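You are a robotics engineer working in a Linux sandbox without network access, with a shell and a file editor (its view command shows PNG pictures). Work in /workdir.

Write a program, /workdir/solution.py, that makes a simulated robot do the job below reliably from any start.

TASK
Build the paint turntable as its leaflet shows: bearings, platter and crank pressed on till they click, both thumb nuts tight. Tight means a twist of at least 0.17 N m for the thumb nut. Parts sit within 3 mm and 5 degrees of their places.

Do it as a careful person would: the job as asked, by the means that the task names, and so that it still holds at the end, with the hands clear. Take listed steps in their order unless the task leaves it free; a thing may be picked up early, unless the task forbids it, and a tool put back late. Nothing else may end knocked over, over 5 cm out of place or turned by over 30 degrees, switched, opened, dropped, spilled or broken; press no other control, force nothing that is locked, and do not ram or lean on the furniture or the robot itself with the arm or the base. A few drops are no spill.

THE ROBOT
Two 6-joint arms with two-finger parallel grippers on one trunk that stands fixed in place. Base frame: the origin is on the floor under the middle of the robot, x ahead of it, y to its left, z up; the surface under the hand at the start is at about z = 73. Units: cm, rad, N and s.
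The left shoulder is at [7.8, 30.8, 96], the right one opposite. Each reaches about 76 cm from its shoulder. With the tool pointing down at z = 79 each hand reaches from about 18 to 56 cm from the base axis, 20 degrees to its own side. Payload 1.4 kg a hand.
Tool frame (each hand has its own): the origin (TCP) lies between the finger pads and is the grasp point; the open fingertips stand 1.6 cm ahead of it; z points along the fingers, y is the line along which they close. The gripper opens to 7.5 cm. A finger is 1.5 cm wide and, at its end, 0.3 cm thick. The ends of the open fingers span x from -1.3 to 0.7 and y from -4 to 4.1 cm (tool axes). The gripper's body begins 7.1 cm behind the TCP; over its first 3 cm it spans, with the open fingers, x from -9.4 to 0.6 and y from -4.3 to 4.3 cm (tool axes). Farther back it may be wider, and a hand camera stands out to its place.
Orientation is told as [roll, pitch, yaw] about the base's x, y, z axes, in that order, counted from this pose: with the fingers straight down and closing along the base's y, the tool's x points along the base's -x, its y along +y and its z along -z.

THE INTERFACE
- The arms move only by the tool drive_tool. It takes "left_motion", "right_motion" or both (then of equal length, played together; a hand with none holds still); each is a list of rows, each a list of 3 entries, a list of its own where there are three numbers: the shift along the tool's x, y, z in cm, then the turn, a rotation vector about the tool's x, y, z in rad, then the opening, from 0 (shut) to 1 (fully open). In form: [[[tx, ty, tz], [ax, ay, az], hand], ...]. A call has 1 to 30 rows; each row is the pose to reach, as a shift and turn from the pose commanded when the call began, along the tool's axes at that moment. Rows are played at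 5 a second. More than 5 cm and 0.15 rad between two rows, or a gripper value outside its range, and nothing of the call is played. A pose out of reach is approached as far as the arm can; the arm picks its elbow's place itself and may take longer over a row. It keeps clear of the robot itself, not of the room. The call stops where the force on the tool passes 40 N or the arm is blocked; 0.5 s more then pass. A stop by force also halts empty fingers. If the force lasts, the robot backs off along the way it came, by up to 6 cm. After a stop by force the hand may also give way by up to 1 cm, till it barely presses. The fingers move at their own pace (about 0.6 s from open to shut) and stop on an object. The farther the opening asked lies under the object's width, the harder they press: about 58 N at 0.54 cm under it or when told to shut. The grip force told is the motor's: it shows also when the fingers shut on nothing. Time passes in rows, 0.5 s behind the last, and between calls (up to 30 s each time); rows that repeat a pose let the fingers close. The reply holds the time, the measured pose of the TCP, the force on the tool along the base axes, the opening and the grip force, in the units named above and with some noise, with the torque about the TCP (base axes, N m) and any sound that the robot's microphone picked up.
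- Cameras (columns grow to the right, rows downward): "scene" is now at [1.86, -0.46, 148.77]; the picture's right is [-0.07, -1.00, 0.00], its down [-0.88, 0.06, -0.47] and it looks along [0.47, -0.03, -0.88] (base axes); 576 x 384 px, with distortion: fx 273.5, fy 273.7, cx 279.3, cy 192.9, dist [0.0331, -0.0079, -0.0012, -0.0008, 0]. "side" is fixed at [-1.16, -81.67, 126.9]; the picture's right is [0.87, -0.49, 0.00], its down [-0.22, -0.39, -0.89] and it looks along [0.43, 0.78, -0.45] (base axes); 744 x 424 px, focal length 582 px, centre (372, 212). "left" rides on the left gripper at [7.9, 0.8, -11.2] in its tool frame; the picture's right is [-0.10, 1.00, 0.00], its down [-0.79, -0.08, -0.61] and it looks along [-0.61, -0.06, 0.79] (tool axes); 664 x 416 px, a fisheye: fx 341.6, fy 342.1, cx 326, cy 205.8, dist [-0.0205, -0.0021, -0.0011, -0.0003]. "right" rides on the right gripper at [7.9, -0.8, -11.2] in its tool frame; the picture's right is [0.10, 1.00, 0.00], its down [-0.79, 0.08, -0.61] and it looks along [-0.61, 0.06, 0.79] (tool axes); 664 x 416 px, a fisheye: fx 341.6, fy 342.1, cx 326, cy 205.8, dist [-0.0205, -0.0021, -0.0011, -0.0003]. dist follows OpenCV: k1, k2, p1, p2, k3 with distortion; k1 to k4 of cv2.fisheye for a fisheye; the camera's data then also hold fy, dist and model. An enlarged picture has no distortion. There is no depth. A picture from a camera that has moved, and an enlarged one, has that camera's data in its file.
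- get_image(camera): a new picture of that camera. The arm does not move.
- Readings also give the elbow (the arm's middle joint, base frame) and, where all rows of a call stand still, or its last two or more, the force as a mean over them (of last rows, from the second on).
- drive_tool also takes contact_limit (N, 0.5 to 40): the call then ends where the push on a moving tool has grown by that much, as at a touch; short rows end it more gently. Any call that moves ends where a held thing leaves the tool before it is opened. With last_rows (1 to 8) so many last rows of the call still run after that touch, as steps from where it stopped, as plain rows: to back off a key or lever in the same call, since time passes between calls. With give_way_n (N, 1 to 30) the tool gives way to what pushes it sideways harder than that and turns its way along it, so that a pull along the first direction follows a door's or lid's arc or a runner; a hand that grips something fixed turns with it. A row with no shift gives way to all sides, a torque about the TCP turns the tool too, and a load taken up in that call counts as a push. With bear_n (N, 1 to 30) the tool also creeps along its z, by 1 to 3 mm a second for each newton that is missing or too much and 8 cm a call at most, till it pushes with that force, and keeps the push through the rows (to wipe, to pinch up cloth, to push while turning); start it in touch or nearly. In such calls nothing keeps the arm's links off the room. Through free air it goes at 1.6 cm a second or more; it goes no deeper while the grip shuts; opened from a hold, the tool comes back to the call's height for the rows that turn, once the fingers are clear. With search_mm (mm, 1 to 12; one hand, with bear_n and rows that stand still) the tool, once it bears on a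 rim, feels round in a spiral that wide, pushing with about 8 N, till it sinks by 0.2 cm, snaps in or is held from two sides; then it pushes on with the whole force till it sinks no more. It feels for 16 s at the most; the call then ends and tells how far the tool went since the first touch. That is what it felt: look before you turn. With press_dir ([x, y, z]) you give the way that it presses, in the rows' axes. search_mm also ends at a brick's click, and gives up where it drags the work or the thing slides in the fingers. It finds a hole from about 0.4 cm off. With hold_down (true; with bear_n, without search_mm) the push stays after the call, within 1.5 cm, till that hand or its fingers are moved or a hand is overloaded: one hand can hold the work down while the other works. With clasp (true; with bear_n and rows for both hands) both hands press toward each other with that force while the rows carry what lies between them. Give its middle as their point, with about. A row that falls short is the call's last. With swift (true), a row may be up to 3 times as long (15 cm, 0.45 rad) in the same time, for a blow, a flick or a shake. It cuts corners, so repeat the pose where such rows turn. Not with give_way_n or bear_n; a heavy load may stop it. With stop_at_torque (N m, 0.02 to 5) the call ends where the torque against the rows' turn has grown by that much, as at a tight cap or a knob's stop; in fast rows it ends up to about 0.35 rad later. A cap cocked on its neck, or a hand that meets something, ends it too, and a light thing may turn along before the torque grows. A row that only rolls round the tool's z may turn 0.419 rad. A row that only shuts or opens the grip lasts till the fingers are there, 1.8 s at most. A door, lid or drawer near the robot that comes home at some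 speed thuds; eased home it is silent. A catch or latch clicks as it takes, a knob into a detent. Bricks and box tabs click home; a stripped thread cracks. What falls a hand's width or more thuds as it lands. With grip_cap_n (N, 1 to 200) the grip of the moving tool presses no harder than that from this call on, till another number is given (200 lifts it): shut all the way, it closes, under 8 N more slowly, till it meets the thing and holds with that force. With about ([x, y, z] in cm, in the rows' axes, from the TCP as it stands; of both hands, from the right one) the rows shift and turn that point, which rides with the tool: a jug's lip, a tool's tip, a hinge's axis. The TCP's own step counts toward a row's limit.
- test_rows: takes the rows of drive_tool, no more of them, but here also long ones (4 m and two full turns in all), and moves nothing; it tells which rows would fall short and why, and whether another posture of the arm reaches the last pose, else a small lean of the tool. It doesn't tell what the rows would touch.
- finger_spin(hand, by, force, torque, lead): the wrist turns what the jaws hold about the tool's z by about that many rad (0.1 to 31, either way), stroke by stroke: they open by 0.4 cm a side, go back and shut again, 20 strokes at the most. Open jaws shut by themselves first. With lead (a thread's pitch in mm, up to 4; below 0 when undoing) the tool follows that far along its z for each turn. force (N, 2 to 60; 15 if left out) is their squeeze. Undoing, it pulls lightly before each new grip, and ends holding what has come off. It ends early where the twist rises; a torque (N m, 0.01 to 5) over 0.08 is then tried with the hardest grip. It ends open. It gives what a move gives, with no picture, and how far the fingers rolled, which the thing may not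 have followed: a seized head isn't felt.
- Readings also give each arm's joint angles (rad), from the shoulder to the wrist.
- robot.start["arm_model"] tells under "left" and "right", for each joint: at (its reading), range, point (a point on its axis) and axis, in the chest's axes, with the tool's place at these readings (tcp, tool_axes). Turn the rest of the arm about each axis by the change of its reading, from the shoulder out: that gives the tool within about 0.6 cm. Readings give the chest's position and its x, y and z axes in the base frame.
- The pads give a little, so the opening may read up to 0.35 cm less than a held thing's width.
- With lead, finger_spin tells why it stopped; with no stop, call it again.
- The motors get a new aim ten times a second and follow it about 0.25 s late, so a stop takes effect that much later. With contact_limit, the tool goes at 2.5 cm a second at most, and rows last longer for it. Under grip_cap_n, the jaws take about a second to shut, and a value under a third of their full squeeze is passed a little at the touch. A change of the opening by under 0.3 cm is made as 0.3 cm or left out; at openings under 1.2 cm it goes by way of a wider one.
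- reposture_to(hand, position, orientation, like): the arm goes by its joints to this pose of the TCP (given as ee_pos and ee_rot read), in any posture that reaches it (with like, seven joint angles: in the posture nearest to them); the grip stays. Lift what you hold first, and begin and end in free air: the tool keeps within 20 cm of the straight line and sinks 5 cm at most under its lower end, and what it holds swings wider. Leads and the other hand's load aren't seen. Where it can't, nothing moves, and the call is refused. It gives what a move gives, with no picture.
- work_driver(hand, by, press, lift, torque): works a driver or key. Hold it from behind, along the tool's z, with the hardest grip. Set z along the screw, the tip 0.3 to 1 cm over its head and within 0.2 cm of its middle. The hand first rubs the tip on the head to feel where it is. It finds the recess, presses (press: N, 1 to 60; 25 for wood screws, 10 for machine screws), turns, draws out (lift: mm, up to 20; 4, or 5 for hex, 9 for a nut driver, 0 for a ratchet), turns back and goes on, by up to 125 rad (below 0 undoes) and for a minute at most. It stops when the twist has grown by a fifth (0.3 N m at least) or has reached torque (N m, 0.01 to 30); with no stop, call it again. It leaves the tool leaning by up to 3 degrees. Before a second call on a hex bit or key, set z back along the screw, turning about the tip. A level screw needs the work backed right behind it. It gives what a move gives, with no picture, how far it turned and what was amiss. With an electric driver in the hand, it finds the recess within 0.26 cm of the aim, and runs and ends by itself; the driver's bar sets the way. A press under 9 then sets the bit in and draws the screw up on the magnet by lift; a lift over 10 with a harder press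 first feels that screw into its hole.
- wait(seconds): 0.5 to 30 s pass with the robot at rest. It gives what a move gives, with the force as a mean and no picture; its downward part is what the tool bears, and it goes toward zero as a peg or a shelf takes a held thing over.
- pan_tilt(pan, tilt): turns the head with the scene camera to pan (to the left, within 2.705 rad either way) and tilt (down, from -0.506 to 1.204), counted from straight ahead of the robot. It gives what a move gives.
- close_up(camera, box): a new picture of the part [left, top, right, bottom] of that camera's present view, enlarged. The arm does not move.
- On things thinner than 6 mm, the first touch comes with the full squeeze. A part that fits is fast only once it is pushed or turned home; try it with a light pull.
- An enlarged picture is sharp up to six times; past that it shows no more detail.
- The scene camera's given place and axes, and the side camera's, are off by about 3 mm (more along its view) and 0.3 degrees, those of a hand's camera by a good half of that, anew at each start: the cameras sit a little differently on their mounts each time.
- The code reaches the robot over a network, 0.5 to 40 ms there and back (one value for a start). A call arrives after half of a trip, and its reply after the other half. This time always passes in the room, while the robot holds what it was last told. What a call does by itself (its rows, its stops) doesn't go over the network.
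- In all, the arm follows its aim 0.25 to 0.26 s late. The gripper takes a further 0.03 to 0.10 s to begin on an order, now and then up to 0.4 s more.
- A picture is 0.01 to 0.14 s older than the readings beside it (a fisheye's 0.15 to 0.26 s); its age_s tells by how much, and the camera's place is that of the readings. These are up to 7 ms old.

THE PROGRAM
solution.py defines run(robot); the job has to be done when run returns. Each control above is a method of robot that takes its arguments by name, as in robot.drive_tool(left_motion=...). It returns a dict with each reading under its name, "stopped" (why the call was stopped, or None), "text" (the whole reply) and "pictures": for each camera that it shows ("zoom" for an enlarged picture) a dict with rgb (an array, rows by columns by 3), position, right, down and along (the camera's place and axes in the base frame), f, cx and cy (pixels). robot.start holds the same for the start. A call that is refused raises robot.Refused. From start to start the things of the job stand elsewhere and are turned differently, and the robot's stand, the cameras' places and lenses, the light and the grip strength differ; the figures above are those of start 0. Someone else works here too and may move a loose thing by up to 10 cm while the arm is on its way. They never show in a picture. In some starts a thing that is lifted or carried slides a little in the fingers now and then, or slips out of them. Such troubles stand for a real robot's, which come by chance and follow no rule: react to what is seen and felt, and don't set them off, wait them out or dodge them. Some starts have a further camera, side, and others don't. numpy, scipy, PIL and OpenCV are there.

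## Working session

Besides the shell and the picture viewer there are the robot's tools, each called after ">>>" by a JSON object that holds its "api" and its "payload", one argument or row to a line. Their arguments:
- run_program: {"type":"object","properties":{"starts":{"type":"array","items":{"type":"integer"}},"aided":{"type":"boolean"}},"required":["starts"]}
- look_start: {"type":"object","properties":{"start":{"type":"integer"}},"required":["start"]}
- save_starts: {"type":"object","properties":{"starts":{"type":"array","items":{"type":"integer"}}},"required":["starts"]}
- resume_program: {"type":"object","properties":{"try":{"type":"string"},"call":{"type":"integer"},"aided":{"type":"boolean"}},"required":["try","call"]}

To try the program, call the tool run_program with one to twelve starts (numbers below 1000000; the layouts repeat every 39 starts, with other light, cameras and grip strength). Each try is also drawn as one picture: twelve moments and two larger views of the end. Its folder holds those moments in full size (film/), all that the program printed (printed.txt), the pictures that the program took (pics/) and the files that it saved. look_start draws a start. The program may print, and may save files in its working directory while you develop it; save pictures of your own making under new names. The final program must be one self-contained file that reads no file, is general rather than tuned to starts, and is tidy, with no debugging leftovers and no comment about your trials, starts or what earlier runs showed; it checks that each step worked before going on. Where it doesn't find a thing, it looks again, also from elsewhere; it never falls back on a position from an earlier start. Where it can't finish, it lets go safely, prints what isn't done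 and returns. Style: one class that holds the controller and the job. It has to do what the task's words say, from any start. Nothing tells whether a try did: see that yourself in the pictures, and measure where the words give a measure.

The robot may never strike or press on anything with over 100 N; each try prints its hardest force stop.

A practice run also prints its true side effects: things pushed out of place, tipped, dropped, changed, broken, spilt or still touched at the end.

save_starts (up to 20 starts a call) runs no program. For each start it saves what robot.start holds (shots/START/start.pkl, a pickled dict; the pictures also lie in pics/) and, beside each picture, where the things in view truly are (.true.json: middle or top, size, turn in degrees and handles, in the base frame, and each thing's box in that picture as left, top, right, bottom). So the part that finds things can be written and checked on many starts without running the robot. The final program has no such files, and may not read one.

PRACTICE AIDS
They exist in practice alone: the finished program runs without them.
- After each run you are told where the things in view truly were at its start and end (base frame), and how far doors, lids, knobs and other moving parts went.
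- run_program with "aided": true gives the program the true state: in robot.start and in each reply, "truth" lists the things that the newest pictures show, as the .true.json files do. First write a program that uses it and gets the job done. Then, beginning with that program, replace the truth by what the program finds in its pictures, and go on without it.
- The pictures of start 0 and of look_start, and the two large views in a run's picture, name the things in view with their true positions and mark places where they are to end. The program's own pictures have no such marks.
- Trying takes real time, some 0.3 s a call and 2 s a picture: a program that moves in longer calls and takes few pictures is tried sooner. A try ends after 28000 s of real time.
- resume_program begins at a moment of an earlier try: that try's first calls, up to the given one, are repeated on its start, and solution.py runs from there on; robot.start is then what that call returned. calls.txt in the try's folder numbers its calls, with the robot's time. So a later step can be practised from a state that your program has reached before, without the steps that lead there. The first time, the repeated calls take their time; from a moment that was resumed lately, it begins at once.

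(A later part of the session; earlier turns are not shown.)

```bash
cd /workdir && cat src/55_looking* src/60_handling*
```

```text
    # ------------------------------------------------------------ looking

    def look(self, arm, point, radius):
        """An enlarged picture from the hand's camera of what lies within radius of a point."""
        self.settle(arm)
        lens, camera = self.lenses[arm.name], self.tool_of(arm) @ arm.mount
        ray = apply(inv(camera), point)
        middle = [lens['cx'], lens['cy']] + lens['f'] * np.arctan2(norm(ray[:2]), ray[2]) * ray[:2] / norm(ray[:2])
        size = np.array(lens['rgb'].shape[1::-1])
        half = int(np.clip(lens['f'] * np.arctan2(radius, norm(ray)), 56, 195))
        middle = np.clip(middle, half, size - half).astype(int)
        reply = self.robot.close_up(camera=arm.name, box=[int(edge) for edge in (*(middle - half), *(middle + half))])
        self.clicked |= 'snap' in reply['text']
        return make_view(reply['pictures']['zoom'], camera)

    def own_fingers(self, arm):
        return [(self.tool_of(arm), fingers(arm.width) + PALM[:1])]

    def fitted(self, *kinds):
        return [part for part in self.parts if part.seat is not None and part.kind in (kinds or KIT)]

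    def loose(self, *kinds):
        return [part for part in self.parts if part.seat is None and part.kind in (kinds or KIT)]

    def assembly(self, gears=(), without=None):
        """The patches of the base and of what is fitted to it, each with what may hide it; of the gears only these."""
        covered = self.fitted(COVER)
        shown = [(part, each) for part in self.fitted(BEARING, SLEEVE, NUT) + list(gears) for each in part.kind.patches[:2]]
        if covered:
            shown += [(covered[0], COVER.patches[0])] + [(gear, SHAFT_ENDS[GEARS.index(gear.kind)]) for gear in self.fitted(*GEARS)]
        areas = [(part, [apply(part.seat, piece) for piece in each.pieces], each.tone) for part, each in shown if part is not without]
        areas += [(None, each.pieces, each.tone) for each in BASE.patches[:2]]
        for x, post in zip(STUDS, POSTS):
            sleeved = any(sleeve.seat[0, 3] == x for sleeve in self.fitted(SLEEVE))
            areas.append((POSTS, [np.maximum(post, [-np.inf, -np.inf, 2.8 if covered else 2 * sleeved])], ANY))
        solids = [(part, apply(part.seat, piece)) for part in self.fitted() for piece in part.kind.bulk]
        solids += [(POSTS, post) for post in POSTS]
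        return [patch(pieces, tone, [solid for part, solid in solids if part is not owner
                                     and solid[:, 2].max() > np.vstack(pieces)[:, 2].min() + (0.1 if owner is None else 0.9)])
                for owner, pieces, tone in areas]

    def set_base(self, place):
        self.base.place = level(place)
        self.base.place[2, 3] = TABLE + 1.6
        for part in self.fitted():
            part.place = self.base.place @ part.seat

    def scene_view(self, pan, tilt):
        """A sharp picture of the table from the head, with both arms out of the way."""
        self.park(self.arms)
        self.take_readings(self.robot.pan_tilt(pan=pan, tilt=tilt))
        x, y = int(self.lenses['scene']['cx']), int(self.lenses['scene']['cy'])
        boxes = [[x + left, y + top, x + left + 150, y + top + 100] for top in (-97, -3) for left in (-210, -75, 60)]
        return mosaic([self.robot.close_up(camera='scene', box=box)['pictures']['zoom'] for box in boxes])

    def missing(self):
        """The parts of the kit whose places are not known."""
        wanted = list(KIT)
        for part in [self.base] * bool(self.base) + self.parts:
            wanted.remove(part.kind)
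        return wanted

    def collect(self, view, tones, on_base=False):
        """Adds the missing parts that a view shows on the table, or on the base as well."""
        work = [part for part in [self.base, *self.fitted()] if part]
        known = solids_of(self.loose() + (self.fitted(*self.missing()) if on_base else work))
        ground = raised(WALL * (self.clutter >= WALL), self.fixtures + solids_of(work) * on_base)
        for part in find_kit(view, tones, self.missing(), known, ground, 0 if self.fixtures else 1.2):
            if part.kind is BASE:
                self.base = part
                self.set_base(part.place)
            else:
                self.parts.append(part)

    def survey(self, head=HEAD_POSES[0]):
        """Finds the base, the loose parts and the clutter anew."""
        view = self.scene_view(*head)
        tones = against_table(view)
        if self.base:
            turns = [self.base.place @ spin(turn) for turn in np.arange(-10, 11) * 3 * DEG]
            match = fit(view, turns, self.assembly(), 11, [1, 1, 0.1, 0.003, 0.003, 0.04])
            if match.score > BASE.least and norm(apply(match.place, PLATE[0]) - apply(self.base.place, PLATE[0]), axis=1).max() > 1.2:
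                self.set_base(match.place)
        self.parts = self.fitted()
        self.collect(view, tones)
        if not self.base:
            raise Setback('the base is not in sight')
        self.clutter, self.bare = clutter_map(view, tones, solids_of([self.base, *self.parts]))

    def view_from_above(self, arm, centre, swing=0.0, tip=0.0):
        """Takes the hand's camera to where it overlooks a point. Returns whether the arm can do that."""
        bearing, ray = np.arctan2(*(centre - arm.points[0])[1::-1]), np.array([-np.sin(0.35), 0, np.cos(0.35)])
        choices = np.array([(distance, tilt, share) for distance in (25, 29, 34, 40, 48)
                            for tilt in np.arange(6) * 0.15 for share in (1, 0.6, 0.3)])
        tools = np.array([tool_pose(centre, bearing + swing * share, tilt) @ pose(-arm.mount[:3, 3] - distance * ray)
                          for distance, tilt, share in choices])
        angles, room = solve_joints(arm, tools, offset=arm.offset)
        distances, heights = gaps(self.obstacles(), tools, hand_points(7.5))
        costs = choices[:, 0] / 10 + 2 * np.abs(choices[:, 1] - tip) - 2 * choices[:, 2]
        costs[(room < 0.1) | (heights.min(1) < 8.5) | (distances.min(1) < 3)] = np.inf
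        if np.isfinite(costs.min()):
            self.travel(arm, angles[costs.argmin()], 7.5)
        return np.isfinite(costs.min())

    def calibrate(self, arm):
        """Finds the camera's seat from the fingers, and the joints' offsets from several views of the base."""
        prior, seen = self.base.place, []
        for swing, tip in ((0, 0), (-0.8, 0.15), (0, 0.55), (0.8, 0.15)):
            if not self.view_from_above(arm, prior[:3, 3], swing, tip):
                continue
            if not seen:
                view, tool = self.look(arm, self.tool_of(arm)[:3, 3], 5.5), self.tool_of(arm)
                match = fit(view, [tool], [patch(fingers(arm.width), DARK)], 0.6, [0.2, 0.2, 0.2, 0.003, 0.003, 0.003])
                if match.score > 0.35:
                    arm.mount = inv(match.place) @ tool @ arm.mount
            view = self.look(arm, prior[:3, 3], 14)
            turns = (0,) if seen else (0, -0.05, 0.05, -0.1, 0.1)
            match = fit(view, [self.base.place @ spin(turn) for turn in turns], self.assembly(), 4,
                        [2, 2, 2, 0.06, 0.06, 0.06], self.own_fingers(arm))
            if match.score > 0.4:
                seen.append((arm.read.copy(), inv(self.tool_of(arm)) @ match.place))
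                arm.offset, place = joint_offsets(arm, seen, prior)
                self.set_base(place)
        if len(seen) < 2:
            raise Setback(f'the {arm.name} camera does not find the base')
        arm.origin += prior[:3, 3] - place[:3, 3]
        self.set_base(pose(prior[:3, 3] - place[:3, 3]) @ place)

    # ------------------------------------------------------------ choosing grips

    def nearly_seated(self, step):
        """The lowest pose in which the hand has to have room around a step's part."""
        return lifted(self.base.place @ step.seat, 0.9 if step.kind is BEARING else 0.3)

    def seating_costs(self, step, arm, grips, obstacles):
        """For each grip, the cost of the best way to hold the part at its seat."""
        kind, goal = step.kind, self.nearly_seated(step)
        if kind is COVER:
            return rate(arm, goal @ inv(grips), kind.hold.width + 1, obstacles)[0]
        holds = np.array([spin(turn) @ grip_pose(kind, kind.hold.places[0], (kind.hold.headings or [0])[0], tilt)
                          for tilt in TILTS for turn in np.arange(24) * 15 * DEG])
        costs = rate(arm, goal @ holds, kind.hold.width + 1, obstacles)[0].reshape(len(TILTS), -1).min(1)
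        return costs[np.abs(upright_tilt(grips)[:, None] - TILTS).argmin(1)]

    def plan(self, part, step=None):
        """The cheapest arm and grip that take a part straight to a step's seat, or else to a spot on the table."""
        best, obstacles = SimpleNamespace(part=part, cost=np.inf), self.obstacles(part)
        for tools, width, opening, extra in standing_grips(part) + ([] if step else lying_grips(part)):
            grips, wanted, tools = inv(tools) @ part.place, tools, off_table(tools, opening, part)
            for arm in self.arms:
                costs, angles = rate(arm, tools, opening, obstacles)
                costs += extra + 0.3 * norm(angles - arm.read, axis=1) + (np.maximum((tools - wanted)[:, 2, 3] - 0.3, 0) / 0.15) ** 2
                if part.kind is COVER:
                    costs += np.abs(carried(inv(grips), PAD[None])[:, 0, 0])
                if not step:
                    leans = least_lean(grips)
                    costs += np.where(leans < part.kind.hold.settles, 10 * leans, 16 + 10 * leans * (lean(part.place) > 160 * DEG))
                    costs += (np.arccos(-tools[:, 2, 2]) / 0.6) ** 2
                elif np.isfinite(costs.min()):
                    costs += self.seating_costs(step, arm, grips, obstacles) + (upright_tilt(grips) / 0.3) ** 2
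                k = costs.argmin()
                if costs[k] < best.cost:
                    best = SimpleNamespace(part=part, cost=costs[k], arm=arm, tool=tools[k], width=width, opening=opening)
        return best

    # ------------------------------------------------------------ picking up and putting down

    def see_part(self, arm, part, reach):
        """Measures a loose part with the hand's camera."""
        kind, middle = part.kind, apply(part.place, part.kind.middle)
        view = self.look(arm, middle, norm(np.ptp(kind.corners, axis=0)) / 2 + reach)
        guesses = [part.place]
        if kind in GEARS and reach > 1:
            guesses += [part.place @ spin(kind.period * share) for share in (1 / 3, 2 / 3)]
        if kind is NUT and reach > 1:
            guesses.append(part.place @ pose(kind.middle, (np.pi, 0, 0)) @ pose(-kind.middle))
        free = kind in GEARS + [CRANK] or lean(part.place) > 0.1
        spread = [0.7, 0.7, 0.5, 0.1, 0.1, 0.1] if free else [0.7, 0.7, 0.2, 0.02, 0.02, 0.1]
        nearer = [other for other in self.loose() if other is not part and norm(other.place[:3, 3] - middle) < 8
                  and (apply(other.place, other.kind.middle) - middle) @ (view.camera[:3, 3] - middle) > 0]
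        blockers = self.own_fingers(arm) + solids_of(nearer)
        match = fit(view, guesses, kind.patches, reach, spread, blockers)
        if match.score < 0.4 and reach > 1 and kind is not COVER:
            floor = apply(part.place, kind.corners)[:, 2].min()
            for turns in attitudes(kind, 0):
                guesses = [resting(view, kind, turn, middle, floor) for turn in turns]
                other = fit(view, guesses, kind.patches, reach, [0.7, 0.7, 0.5, 0.1, 0.1, 0.1], blockers)
                match = other if other.score > max(match.score + 0.08, 0.38) else match
        if match.score < (0.22 if kind is COVER else 0.3):
            raise Setback(f'the {kind.name} is not where it was')
        part.place = match.place

    def see_grip(self, arm, view, slack):
        """Measures how the held part sits in the hand; slack, about 1 for a fresh grip, is how much of a slide to expect."""
        tool, kind = self.tool_of(arm), arm.held.kind
        spread = np.array([0.3, 0.1, 0.3, 0.005, 0.05, 0.01] if kind is COVER else [0.3, 0.3, 0.3, 0.06, 0.06, 0.08])
        match = fit(view, [tool @ arm.grip], kind.patches, 0.4 + 0.6 * slack, slack * spread, self.own_fingers(arm))
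        if match.score < 0.8 * arm.clarity:
            guesses = [tool @ pose(PAD, (0, turn, 0)) @ pose(-PAD) @ arm.grip for turn in (0, -0.15, 0.15, -0.3, 0.3)]
            slid = fit(view, guesses, kind.patches, 1.3, 1.5 * spread, self.own_fingers(arm))
            match = slid if slid.score > match.score + 0.04 else match
        if match.score < (0.15 if kind is COVER else 0.2):
            raise Setback(f'the {kind.name} is not seen in the hand')
        arm.grip, arm.clarity = inv(tool) @ match.place, match.score

    def check_hold(self, arm):
        if abs(arm.width - arm.span) > 0.45:
            raise Setback(f'the {arm.held.kind.name} is not in the fingers')

    def close_in(self, arm, point, leeway):
        """Brings the pads to a point in fine steps; they may end too low by leeway."""
        for _ in range(3):
            miss = point - apply(self.tool_of(arm), PAD)
            if norm(miss[:2]) < 0.12 and -0.12 < miss[2] < leeway:
                return
            self.nudge(arm, PAD, point, tolerance=0.08)
            miss = point - apply(self.tool_of(arm), PAD)
            if not -0.12 < miss[2] < leeway:
                self.lower(arm, -miss[2])

    def pick(self, plan):
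        """Takes a part as planned, corrected by what the hand's camera shows on the way.

        Returns False, with the hand empty, if the part turns out to lie another way and needs a new plan.
        """
        arm, part, kind, opening = plan.arm, plan.part, plan.part.kind, plan.opening
        planned = part.place
        self.hover(arm, plan.tool, HOVER, opening=opening)
        for reach, height in ((2.5, 1.6), (0.6, 0)):
            self.see_part(arm, part, reach)
            tool = off_table(moved_with(kind, plan.tool, planned, part.place), opening, part)[0]
            change = inv(planned) @ part.place
            if height and ((norm(twist(change)[3:]) if kind.hold.headings else lean(change)) > 14 * DEG
                           or rate(arm, tool[None], opening, self.obstacles(part))[0][0] > plan.cost + 25):
                return False
            if norm((tool - self.tool_of(arm))[:2, 3]) > 0.5:
                self.glide(arm, pose((*(tool - self.tool_of(arm))[:2, 3], 0)) @ self.tool_of(arm))
            self.glide(arm, lifted(tool, height), 5)
        self.close_in(arm, apply(tool, PAD), 0.2 if kind in GEARS else 0.5)
        self.relax(arm, 0, 3)
        if abs(arm.width - plan.width) > 0.45:
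            self.relax(arm, opening, 3)
            raise Setback(f'the fingers miss the {kind.name}')
        if kind is COVER and not self.fixtures:
            self.fixtures.append((part.place, COVER_REST))
        arm.held, arm.span, arm.clarity = part, plan.width, 0.5
        arm.grip = squared(kind, inv(self.tool_of(arm)) @ part.place, apply(inv(planned) @ plan.tool, PAD))
        self.rise(arm)
        self.check_hold(arm)
        middle = apply(self.tool_of(arm) @ arm.grip, kind.middle)
        self.see_grip(arm, self.look(arm, middle, norm(np.ptp(kind.corners, axis=0)) / 2 + 0.4), 1)
        return True

    def let_go(self, arm):
        self.relax(arm)
        self.relax(arm, arm.width + 1, 2)
        part, arm.held = arm.held, None
        part.place = self.tool_of(arm) @ arm.grip

    def put_down_poses(self, arm, away):
        """Tool poses that set the held part on free spots, and their costs; away rules out the spot that it came from.

        It is set upright if the grip allows that, on its side if it was upside down, and else as it lay.
        """
        part, kind, tool, heights = arm.held, arm.held.kind, self.tool_of(arm), self.heights()
        taken = raised(np.maximum(heights, ~self.bare), solids_of([part]) * away)
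        room = cv2.distanceTransform((taken == 0).astype(np.uint8), cv2.DIST_L2, 5) * CELL
        spots = GRID[::10, ::10][((room > 2.8) & (np.abs(GRID - [41, -5]) < [20, 40]).all(2))[::10, ::10]]
        spots = spots[np.argsort(norm(spots - (tool + self.base.place)[:2, 3] / 2, axis=1))[:70]]
        tilts = np.unique(np.clip(upright_tilt(arm.grip) / DEG, [-8, -20, -26, -34, -44], [24, 36, 43, 50, 58])) * DEG
        turns = [tool_pose((0, 0, 0), 0, tilt) for tilt in tilts] + [pose(turn=twist(part.place @ inv(arm.grip))[3:])]
        leans = np.array([lean(turn @ arm.grip) for turn in turns])
        tipping = np.where(leans < kind.hold.settles + 2 * DEG, 12 * leans,
                           20 + 40 * np.abs(leans - (88 * DEG if lean(part.place) > 160 * DEG else lean(part.place))))
        turns = np.array([spin(yaw) @ turn for turn in turns for yaw in np.arange(18) * 20 * DEG])
        tools = np.tile(turns, (len(spots), 1, 1, 1))
        tools[..., :2, 3] = spots[:, None] - (turns @ arm.grip @ pose(kind.middle))[:, :2, 3]
        tools[..., 2, 3] = [TABLE - apply(turn @ arm.grip, kind.corners)[:, 2].min() for turn in turns]
        clear = off_table(tools, arm.span + 1)
        around = room[cell_of(carried(clear, apply(arm.grip, skin(kind.bulk, 1.5))))].min(1)
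        costs = (10 * (clear[:, 2, 3] - tools[..., 2, 3].ravel()) + np.tile(np.repeat(tipping, 18), len(spots))
                 + 8 * np.exp(-around / 1.5) + 0.1 * norm(clear[:, :2, 3] - tool[:2, 3], axis=1))
        chosen = (around > 1) & (costs < 36)
        return clear[chosen], costs[chosen] + rate(arm, clear[chosen], arm.span + 1, widened(heights))[0]

    def plan_put_down(self, arm, step):
        """The tool's pose that sets the held part down where it is handy for a step, if there is one."""
        kind, tried, best = arm.held.kind, [], (np.inf, None)
        tools, costs = self.put_down_poses(arm, step is None)
        for k in np.argsort(costs):
            if costs[k] > best[0] - 3 or len(tried) > 30 or np.isinf(costs[k]):
                break
            part = SimpleNamespace(kind=kind, place=tools[k] @ arm.grip)
            if not overturned(part):
                part.place = pose((*part.place[:2, 3], TABLE)) @ spin(heading(inv(swung(part.place)) @ part.place))
            marks = apply(part.place, [[6 * (kind in (COVER, CRANK)), 0, 0], [0, 0, 6]])
            if all(norm(marks - others, axis=1).max() > 5 for others in tried):
                tried.append(marks)
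                onward = self.plan(part, None if overturned(part) else step).cost if step else 0
                best = min(best, (costs[k] + min(onward, 100), k))
        if best[1] is None:
            raise Setback(f'there is no room for the {kind.name}')
        return tools[best[1]]

    def put_down(self, arm, step=None):
        tool = self.plan_put_down(arm, step)
        self.hover(arm, tool, 4)
        self.glide(arm, lifted(tool, 0.5), 5)
        self.lower(arm, (self.tool_of(arm) - tool)[2, 3] + 0.2, 1)
        self.let_go(arm)
        self.relax(arm, opening_for(arm.span) + 0.6, 2)
        self.rise(arm, speed=6)

    # ------------------------------------------------------------ getting hold of the next part

    def set_aside(self, parts, step=None):
        """Sets the handiest of these parts down on a free spot, or first a neighbour that leaves no room for the hand.

        Returns the kind of part that was moved, if any.
        """
        plan = min((self.plan(part) for part in parts), key=lambda plan: plan.cost)
        if plan.cost > CROWDED:
            others = [self.plan(other) for other in self.loose()
                      if other is not plan.part and norm((other.place - plan.part.place)[:2, 3]) < 7]
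            others = [other for other in others if other.cost < CROWDED]
            if others:
                plan, step = min(others, key=lambda other: norm((other.part.place - plan.part.place)[:2, 3])), None
        if plan.cost > 2 * CROWDED:
            raise Setback(f'the {plan.part.kind.name} is out of reach')
        if not self.pick(plan):
            return None
        self.put_down(plan.arm, step)
        self.survey()
        return plan.part.kind

    def search(self, kind):
        """Looks for a part from above with the hands' cameras, and then under the parts that could hide it."""
        for x, y in ((36, -22), (58, -22), (58, 12), (36, 12)):
            arm = self.arms[y > 0]
            if not self.loose(kind) and self.view_from_above(arm, np.array([x, y, TABLE])):
                view = self.look(arm, [x, y, TABLE], 30)
                for on_base in (False, True):
                    self.collect(view, against_table(view), on_base)
        moved = []
        while not self.loose(kind):
            parts = [part for part in self.loose(*GEARS, PLATTER)
                     if part.kind not in moved and self.clutter[cell_of(part.place[:3, 3])] == 0]
            if not parts or len(moved) > 6:
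                raise Setback(f'no {kind.name} is in sight')
            moved.append(self.set_aside([part for part in parts if part.kind in GEARS] or parts))

    def fetch(self, step):
        """Takes a part for a step in a grip that reaches its seat, and returns the arm that has it."""
        for attempt in range(7):
            if not self.loose(step.kind):
                self.search(step.kind)
            plan = min((self.plan(part, step) for part in self.loose(step.kind)), key=lambda plan: plan.cost)
            if plan.cost > 30 or step.kind is PLATTER and not attempt and lean(plan.tool) < 152 * DEG:
                self.set_aside(self.loose(step.kind), step)
            elif self.pick(plan):
                return plan.arm
        raise Setback(f'no grip takes the {step.kind.name} to its place')
```

```bash
cd /workdir && cat src/65_placing* src/70_fitting* src/75_nuts* src/80_job* src/90_run*
```

```text
    # ------------------------------------------------------------ putting in place

    def see_base(self, arm, view, guess, reach, spread, without=None):
        """Measures the base, and how the gears on it are turned."""
        tool = self.tool_of(arm)
        blockers = self.own_fingers(arm) + ([(tool @ arm.grip, arm.held.kind.bulk)] if arm.held else [])
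        match, gears = fit(view, [guess], self.assembly((), without), reach, spread, blockers), []
        for gear in [] if self.fitted(COVER) else self.fitted(*GEARS):
            if gear is without or norm(gear.place[:2, 3] - tool[:2, 3]) > 9:
                continue
            turns = [match.place @ gear.seat @ spin(gear.kind.period * share) for share in (0, 0.25, 0.5, 0.75)]
            teeth = fit(view, turns, gear.kind.patches, 0.4, [0.2, 0.2, 0.05, 0.01, 0.01, 0.1], blockers)
            if teeth.score > 0.3 and teeth.count > 50:
                gear.seat = pose(gear.seat[:3, 3]) @ spin(heading(inv(match.place) @ teeth.place))
                gears.append(gear)
        if gears:
            match = fit(view, [match.place], self.assembly(gears, without), 0.4, spread, blockers)
        if match.score < 0.19:
            raise Setback('the base is not where it was')
        self.set_base(match.place)
        return match.place

    def look_at_work(self, arm):
        return self.look(arm, apply(self.tool_of(arm), PAD + [1.5, 0, 1]), 12 if arm.held and arm.held.kind is COVER else 7.5)

    def observe(self, arm, base, roughly=False):
        """Measures the held part and the base in one picture. Returns the base's pose and the part's pose on it."""
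        self.check_hold(arm)
        view = self.look_at_work(arm)
        self.see_grip(arm, view, 0.6 if roughly else 0.2)
        reach, spread = (1.5, [0.5, 0.5, 0.3, 0.01, 0.01, 0.02]) if roughly else (0.5, [0.12, 0.12, 0.1, 0.005, 0.005, 0.005])
        base = self.see_base(arm, view, base, reach, spread)
        return base, inv(base) @ self.tool_of(arm) @ arm.grip

    def carry_to(self, arm, step):
        """Brings the held part over its seat, turned as suits the arm and its camera best."""
        kind = step.kind
        turns = [0] if kind is COVER else np.arange(36) * 10 * DEG
        holds = np.array([spin(turn) @ inv(arm.grip) for turn in turns])
        tools = self.nearly_seated(step) @ holds
        costs, angles = rate(arm, tools, kind.hold.width + 1, self.obstacles())
        over = self.base.place @ pose((step.seat[0, 3], 0, step.entry + 2.3)) @ holds
        costs[solve_joints(arm, over, angles, arm.offset)[1] < 0.03] = np.inf
        if kind in KEYED:
            costs += 0.5 * np.minimum(np.max([np.roll(costs, k) for k in range(-3, 4)], 0), 60)
        k = np.argmin(costs + 0.2 * norm(angles - arm.read, axis=1) + 1.5 * (tools[:, :3, 1] @ self.base.place[:3, 1]) ** 2)
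        if np.isinf(costs[k]):
            raise Setback(f'the {kind.name} does not reach its place in this grip')
        self.travel(arm, solve_joints(arm, over[k], angles[k], arm.offset)[0][0])

    def come_beside(self, arm, step):
        """Sets a held gear down beside its neighbour with a tooth facing a gap, so that they can mesh sideways."""
        kind, base = step.kind, self.base.place
        neighbour, = self.fitted(GEARS[GEARS.index(kind) - 1])
        beside = np.array([step.seat[0, 3] + 0.55, 0, step.entry + 0.18])
        for attempt in range(5):
            base, local = self.observe(arm, base, attempt == 0)
            turn = wrap((0.5 - heading(neighbour.seat) / neighbour.kind.period) * kind.period - heading(local), kind.period)
            if (np.abs(local[:3, 3] - beside) < [0.3, 0.15, 0.15]).all() and abs(turn) < 0.06:
                return
            if local[2, 3] > 1.4:
                self.glide(arm, base @ pose(beside + 0.7 * UP) @ spin(heading(local) + turn) @ inv(arm.grip), 4)
            self.glide(arm, base @ pose(beside) @ spin(heading(local) + turn) @ inv(arm.grip), 3, free=False)

    def line_up(self, arm, step):
        """Sets the held part just over the mouth of its seat, by the camera. Returns what was seen there last."""
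        kind, base = step.kind, self.base.place
        gap = 0.12 if kind in GEARS[1:] else 0.55 if kind is COVER else 0.35
        for attempt in range(8):
            base, local = self.observe(arm, base, attempt == 0 and kind not in GEARS[1:])
            now, turn = base @ local, wrap(-heading(local)) if kind is COVER else None
            mouth = base @ pose((step.seat[0, 3], 0, step.entry)) @ spin(heading(local) + (turn or 0))
            arc = self.speeds_of(arm, now[:3, 3])[:3, 1]
            arc /= arc[2]
            above = now[2, 3] - mouth[2, 3]
            miss, turn_miss = norm(mouth[:3, 3] + above * arc - now[:3, 3]), 9 * abs(turn or 0)
            if above < -0.1 and miss < 0.25 and kind in GEARS[1:]:
                break
            if abs(above - gap - 0.1) > 0.3 or miss > 0.45 or turn_miss > 0.3 or lean(local) > (0.02 if kind is COVER else 0.04):
                self.glide(arm, pose(gap * arc) @ mouth @ inv(arm.grip), 4)
                turn = turn and wrap(heading(mouth) - heading(self.tool_of(arm) @ arm.grip))
            elif max(miss, turn_miss) < 0.05 + 0.008 * attempt:
                break
            self.nudge(arm, arm.grip[:3, 3], mouth[:3, 3], turn, 9)
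        return base, inv(base) @ self.tool_of(arm) @ arm.grip

    def sink(self, arm, base, step, height, turn=None):
        """Takes the held part to a height on its seat's axis, and to a heading if one is given."""
        if turn is None:
            turn = 0 if step.kind is COVER else heading(inv(base) @ self.tool_of(arm) @ arm.grip)
        self.glide(arm, base @ pose((step.seat[0, 3], 0, height)) @ spin(turn) @ inv(arm.grip), 3, free=False)

    def wiggle(self, arm):
        """Circles the wrist ever wider while the held part bears on a rim, till it drops."""
        top, centre, turns = self.tool_of(arm)[2, 3], arm.aim, np.arange(10) * np.pi / 4
        for radius in (1.4, 2.0, 2.7, 3.4, 4.2):
            self.play(arm, [centre + np.r_[0, 0, 0, np.cos(turn), np.sin(turn), 0] * radius * DEG for turn in turns] + [centre])
            if self.tool_of(arm)[2, 3] < top - 0.2:
                return

    def twist_in(self, arm, base, step, local):
        """Turns a socket to and fro, as far as the hand has room, while it bears on its hexagon, till it drops."""
        turns = heading(local) + 12 * DEG * np.arange(-4, 5)
        tools = np.array([base @ pose((step.seat[0, 3], 0, step.entry - 0.5)) @ spin(turn) @ inv(arm.grip) for turn in turns])
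        costs, angles = rate(arm, tools, arm.width, self.obstacles())
        free = (costs < CROWDED) & (np.abs(angles - arm.read).max(1) < 1.2)
        for k in (5, 6, 7, 8, 4, 3, 2, 1, 0):
            if free[min(k, 4):max(k, 4) + 1].all():
                self.sink(arm, base, step, step.entry - 0.9, turns[k])
                if (inv(base) @ self.tool_of(arm) @ arm.grip)[2, 3] < step.entry - 0.6:
                    return

    def enter(self, arm, step):
        """Starts the held part on its seat. Returns the base's pose."""
        keyed = step.kind in KEYED
        for attempt in range(5):
            if keyed or not attempt:
                self.carry_to(arm, step)
            if step.kind in GEARS[1:]:
                self.come_beside(arm, step)
            base, local = self.line_up(arm, step)
            self.lower(arm, max(local[2, 3] - step.entry + 0.1, 0), 1.0)
            for stalled in (False, True):
                if stalled:
                    self.twist_in(arm, base, step, local) if keyed else self.wiggle(arm)
                self.sink(arm, base, step, step.entry - 0.75 - 0.15 * keyed)
                base, local = self.observe(arm, base)
                if self.clicked or local[2, 3] < step.entry - 0.35 - 0.15 * keyed:
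                    return base
            self.rise(arm, 1.2 + keyed, 4)
        raise Setback(f'the {step.kind.name} does not go on')

    def push(self, arm, point, force):
        """Presses down through a point of the tool for a moment, and eases off again within the same call."""
        light, firm = (self.pushing(arm, apply(self.tool_of(arm), point), each) for each in (2, force))
        rows = self.paced(arm, [firm], 15)
        self.play(arm, rows + [firm] * 2 + list(np.linspace(firm, light, len(rows) + 1)[1:]) + [light])

    def push_home(self, arm, point, forces):
        """Presses harder and harder until something clicks."""
        for force in forces:
            if not self.clicked:
                self.push(arm, point, force)
        self.relax(arm)

    def leave(self, arm, step):
        """Lets go of the held part on its seat."""
        kind, part = step.kind, arm.held
        self.let_go(arm)
        turn = 0 if kind is COVER else heading(inv(self.base.place) @ part.place)
        step.part, part.seat = part, lifted(step.seat, 0.55 * (kind is NUT)) @ spin(turn)
        self.set_base(self.base.place)

    def place(self, arm, step):
        """Puts the held part on its seat, and checks it there unless it has clicked."""
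        if step.kind is BEARING:
            self.carry_to(arm, step)
            self.lower(arm, self.line_up(arm, step)[1][2, 3] + 0.2, 1)
        else:
            base = self.enter(arm, step)
            if step.kind in KEYED:
                self.push_home(arm, arm.grip[:3, 3], (14, 21, 28))
            elif step.kind is not NUT:
                self.sink(arm, base, step, step.seat[2, 3] - 0.1)
        self.leave(arm, step)
        self.rise(arm, 2.5)
        if not self.clicked:
            self.inspect(arm, step)

    def see_seat(self, arm, step):
        """Measures a part that was put in place. Returns the base's pose, and the part's pose on it if it is seen."""
        kind, part = step.kind, step.part
        view = self.look(arm, apply(part.place, kind.middle), 12 if kind is COVER else 7.5)
        base = self.see_base(arm, view, self.base.place, 0.8, [0.3, 0.3, 0.2, 0.01, 0.01, 0.03], part)
        turns = (0, kind.period / 3, -kind.period / 3) if kind in GEARS else (0, 0.3, -0.3) if kind is CRANK else (0,)
        match = fit(view, [base @ part.seat @ spin(turn) for turn in turns], kind.patches, 0.5,
                    [0.03, 0.03, 0.4, 0.03, 0.03, 0.1 if len(turns) > 1 else 0.01], self.own_fingers(arm))
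        return base, inv(base) @ match.place if match.score > (0.17 if kind is COVER else 0.25) else None

    def inspect(self, arm, step):
        """Checks that a part sits at its place, and returns the base's pose."""
        step.doubted = True
        base, local = self.see_seat(arm, step)
        if sits(step, local):
            height, turn = (local - step.seat)[2, 3] * (step.kind is NUT), heading(local) * (step.kind is not COVER)
            step.part.seat = lifted(step.seat, height) @ spin(turn)
        elif step.turns < THREADED:
            raise Setback(f'the {step.kind.name} does not sit at its place')
        step.doubted = False
        return base

    def second_opinion(self, step):
        """Looks from above at a part that failed its check, and takes it for loose if it fails again."""
        part = step.part
        for arm in sorted(self.arms, key=lambda arm: norm(arm.points[0] - part.place[:3, 3])):
            if step.doubted and self.view_from_above(arm, part.place[:3, 3]):
                base, local = self.see_seat(arm, step)
                step.doubted = False
                if not sits(step, local) and step.turns < THREADED:
                    step.part, step.turns, part.seat = None, 0.0, None
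                    if local is None:
                        self.survey()
                    else:
                        part.place = base @ local

    def reach_over(self, part, top):
        """Brings the hand that suits best over a fitted part, with the fingertips toward this height on it."""
        holds = np.array([tool_pose((0, 0, top + 0.6), turn, tilt) @ pose((0, 0, -1.6))
                          for tilt in TILTS[2:] for turn in np.arange(24) * 15 * DEG])
        tools, obstacles, options = part.place @ holds, self.obstacles(), []
        for arm in self.arms:
            costs, angles = rate(arm, tools, 1.6, obstacles)
            costs += (np.arccos(-tools[:, 2, 2]) / 0.3) ** 2 + 1.5 * norm(angles - arm.read, axis=1)
            options.append((costs.min(), arm, tools[costs.argmin()], angles[costs.argmin()]))
        cost, arm, tool, angles = min(options, key=lambda option: option[0])
        if np.isinf(cost):
            raise Setback(f'the {part.kind.name} is out of reach')
        self.hover(arm, tool, 0.8, angles, 1.6)
        return arm, tool

    def press(self, step):
        """Presses a part that lies on its seat till it clicks, with a fingertip on either side of its middle."""
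        part = step.part
        top = part.kind.pieces[0][:, 2].max() + 0.1
        arm, tool = self.reach_over(part, top)
        tip = np.array([np.clip(0.04 - 12 * tool[2, 0], -0.52, 0.6), 0, 1.6])
        for _ in range(3):
            point = apply(self.inspect(arm, step) @ part.seat, [0, 0, top])
            arc = self.speeds_of(arm, point)[:3, 1]
            self.glide(arm, pose(point + 0.35 * arc / arc[2] - apply(tool, tip)) @ tool, 4)
            self.nudge(arm, tip, point, tolerance=0.06)
            self.lower(arm, (apply(self.tool_of(arm), tip) - point)[2] + 0.05, 3)
            self.push_home(arm, tip, (14, 21, 27, 32))
            self.rise(arm, 1.4)
            if self.clicked:
                return
        raise Setback(f'the {part.kind.name} does not click')

    # ------------------------------------------------------------ the thumb nuts

    def plan_strokes(self, step):
        """The arm and the grips, in clockwise order, with which a nut is turned best."""
        obstacles, best = self.obstacles(step.part), SimpleNamespace(cost=np.inf)
        for arm in self.arms:
            for tilt in TILTS[2:]:
                holds = np.array([lifted(grip_pose(NUT, 0, -k * STROKE_STEP, tilt), 0.22) for k in range(48)])
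                costs, angles = rate(arm, self.base.place @ step.seat @ holds, STROKE_OPENING, obstacles)
                for count in (21, 17, 13, 9, 7, 5):
                    runs = (np.arange(48)[:, None] + np.arange(count)) % 48
                    totals = costs[runs].max(1) + 60 / count + (tilt / 0.25) ** 2 + 2 * np.abs(angles[runs, 5].mean(1))
                    totals[np.abs(np.diff(angles[runs], axis=1)).max((1, 2)) > 0.4] = np.inf
                    k = totals.argmin()
                    if totals[k] + self.parked(arm) < best.cost:
                        best = SimpleNamespace(arm=arm, cost=totals[k] + self.parked(arm), holds=holds[runs[k]], angles=angles[runs[k]])
        if np.isinf(best.cost):
            raise Setback('the thumb nut is out of reach')
        return best

    def stroke(self, arm, path, opening, squeeze, force=0.0, speed=14):
        """Shuts or opens the fingers and then turns the hand along a path while it bears down with a force."""
        jacobians = forward(arm, path + arm.offset)[1]
        way = np.sign(np.gradient(path, axis=0)) * (np.ptp(path, axis=0) > 0.15 * DEG)
        aims = path + arm.sag + way * arm.friction - force * jacobians[:, 2] / STIFFNESS
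        self.play(arm, [arm.aim] + self.paced(arm, aims, speed), opening, squeeze)

    def twist_on(self, arm, point):
        """The torque in N m that the hand reads against a clockwise turn about the vertical through a point."""
        lever = (self.tool_of(arm)[:3, 3] - point) / 100
        return (self.reply[arm.name + '_wrist_torque'] + np.cross(lever, self.reply[arm.name + '_wrist_force']))[2]

    def firm_stroke(self, arm, step, path, centre):
        """Turns a nut bit by bit, bearing down to keep the base still, and notes the twist beyond the idle reading."""
        force = min(13, 7 * DEG / np.abs(self.speeds_of(arm, centre)[2] / STIFFNESS).max())
        while len(path) > 1 and not tight(step.twists):
            count = 1 if max(step.twists[-4:], default=0) > 0.12 else 3
            self.stroke(arm, path[:count + 1], 0, FULL_GRIP, force, 6)
            step.twists.append(self.twist_on(arm, centre) - np.median(step.idle or [0.14]))
            path = path[count:]
        self.relax(arm)

    def screw_down(self, step):
        """Runs a nut down with light strokes, in which the pads would slip, and tightens it with firm ones."""
        plan = self.plan_strokes(step)
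        arm, part, sweep = plan.arm, step.part, (len(plan.holds) - 1) * STROKE_STEP / (2 * np.pi)
        self.hover(arm, self.base.place @ step.seat @ plan.holds[0], 2.5, plan.angles[0], STROKE_OPENING)
        for _ in range(int(10 / sweep)):
            nut = self.inspect(arm, step) @ pose(part.seat[:3, 3])
            path, back = (solve_joints(arm, lifted(nut, height) @ plan.holds, plan.angles, arm.offset)[0] for height in (0, 0.8))
            self.glide(arm, nut @ plan.holds[0], 4)
            if step.turns < 6.5 and not step.twists and (part.seat - step.seat)[2, 3] > 0.18:
                self.stroke(arm, path, 0, 8, 2)
                step.idle.append(self.twist_on(arm, nut[:3, 3]))
            else:
                self.firm_stroke(arm, step, path, nut[:3, 3])
            step.turns += sweep
            if tight(step.twists):
                part.seat = step.seat
                self.relax(arm, STROKE_OPENING, 2)
                self.rise(arm, 2.5)
                return
            self.stroke(arm, np.vstack([arm.read, back[::-1]]), STROKE_OPENING, 8)
        raise Setback('the thumb nut does not get tight')

    # ------------------------------------------------------------ the job

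    def prepare(self):
        self.survey()
        for arm in self.arms[::-1]:
            self.calibrate(arm)

    def carry_out(self, step):
        if step.doubted:
            self.second_opinion(step)
        if not step.part:
            self.place(self.fetch(step), step)
        if step.kind is NUT and not tight(step.twists):
            self.screw_down(step)
        if step.kind in CLICKING and not self.clicked:
            self.press(step)
        for arm in self.arms:
            if not self.parked(arm):
                self.rise(arm, 3)

    def free_hands(self):
        """Lifts the hands off whatever they touch, and sets down what they still hold."""
        for arm in self.arms:
            if self.parked(arm):
                continue
            if arm.held and self.clicked:
                self.leave(arm, self.step)
            self.relax(arm, 0 if arm.held else arm.width + 1, 3)
            if arm.width < 0.3:
                arm.held = None
            lowest = apply(self.tool_of(arm), hand_points(arm.width))[:, 2].min()
            if lowest < TABLE + 8:
                self.rise(arm, min(TABLE + 9 - lowest, HOVER), 5)
            self.anchor(arm)
            if arm.held:
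                self.put_down(arm)

    def persist(self, action, *arguments):
        """Carries out an action; after a setback it frees the hands, looks afresh and tries again."""
        for attempt, head in enumerate(HEAD_POSES):
            try:
                if attempt:
                    self.free_hands()
                    self.survey(head)
                action(*arguments)
                return True
            except (Setback, self.robot.Refused) as reason:
                print(f'Setback: {reason}.')
        return False

    def build(self):
        if self.persist(self.prepare):
            for step in self.steps:
                self.step, self.clicked = step, False
                step.done = self.persist(self.carry_out, step)
                if not step.done:
                    break
        for _ in range(3):
            try:
                if not all(step.done for step in self.steps):
                    self.free_hands()
                self.park(self.arms)
                break
            except (Setback, self.robot.Refused) as reason:
                print(f'Setback: {reason}.')
        undone = [step.kind.name for step in self.steps if not step.done]
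        print('Not done: ' + ', '.join(undone) + '.' if undone else 'The turntable is built.')


def run(robot):
    Builder(robot).build()
```

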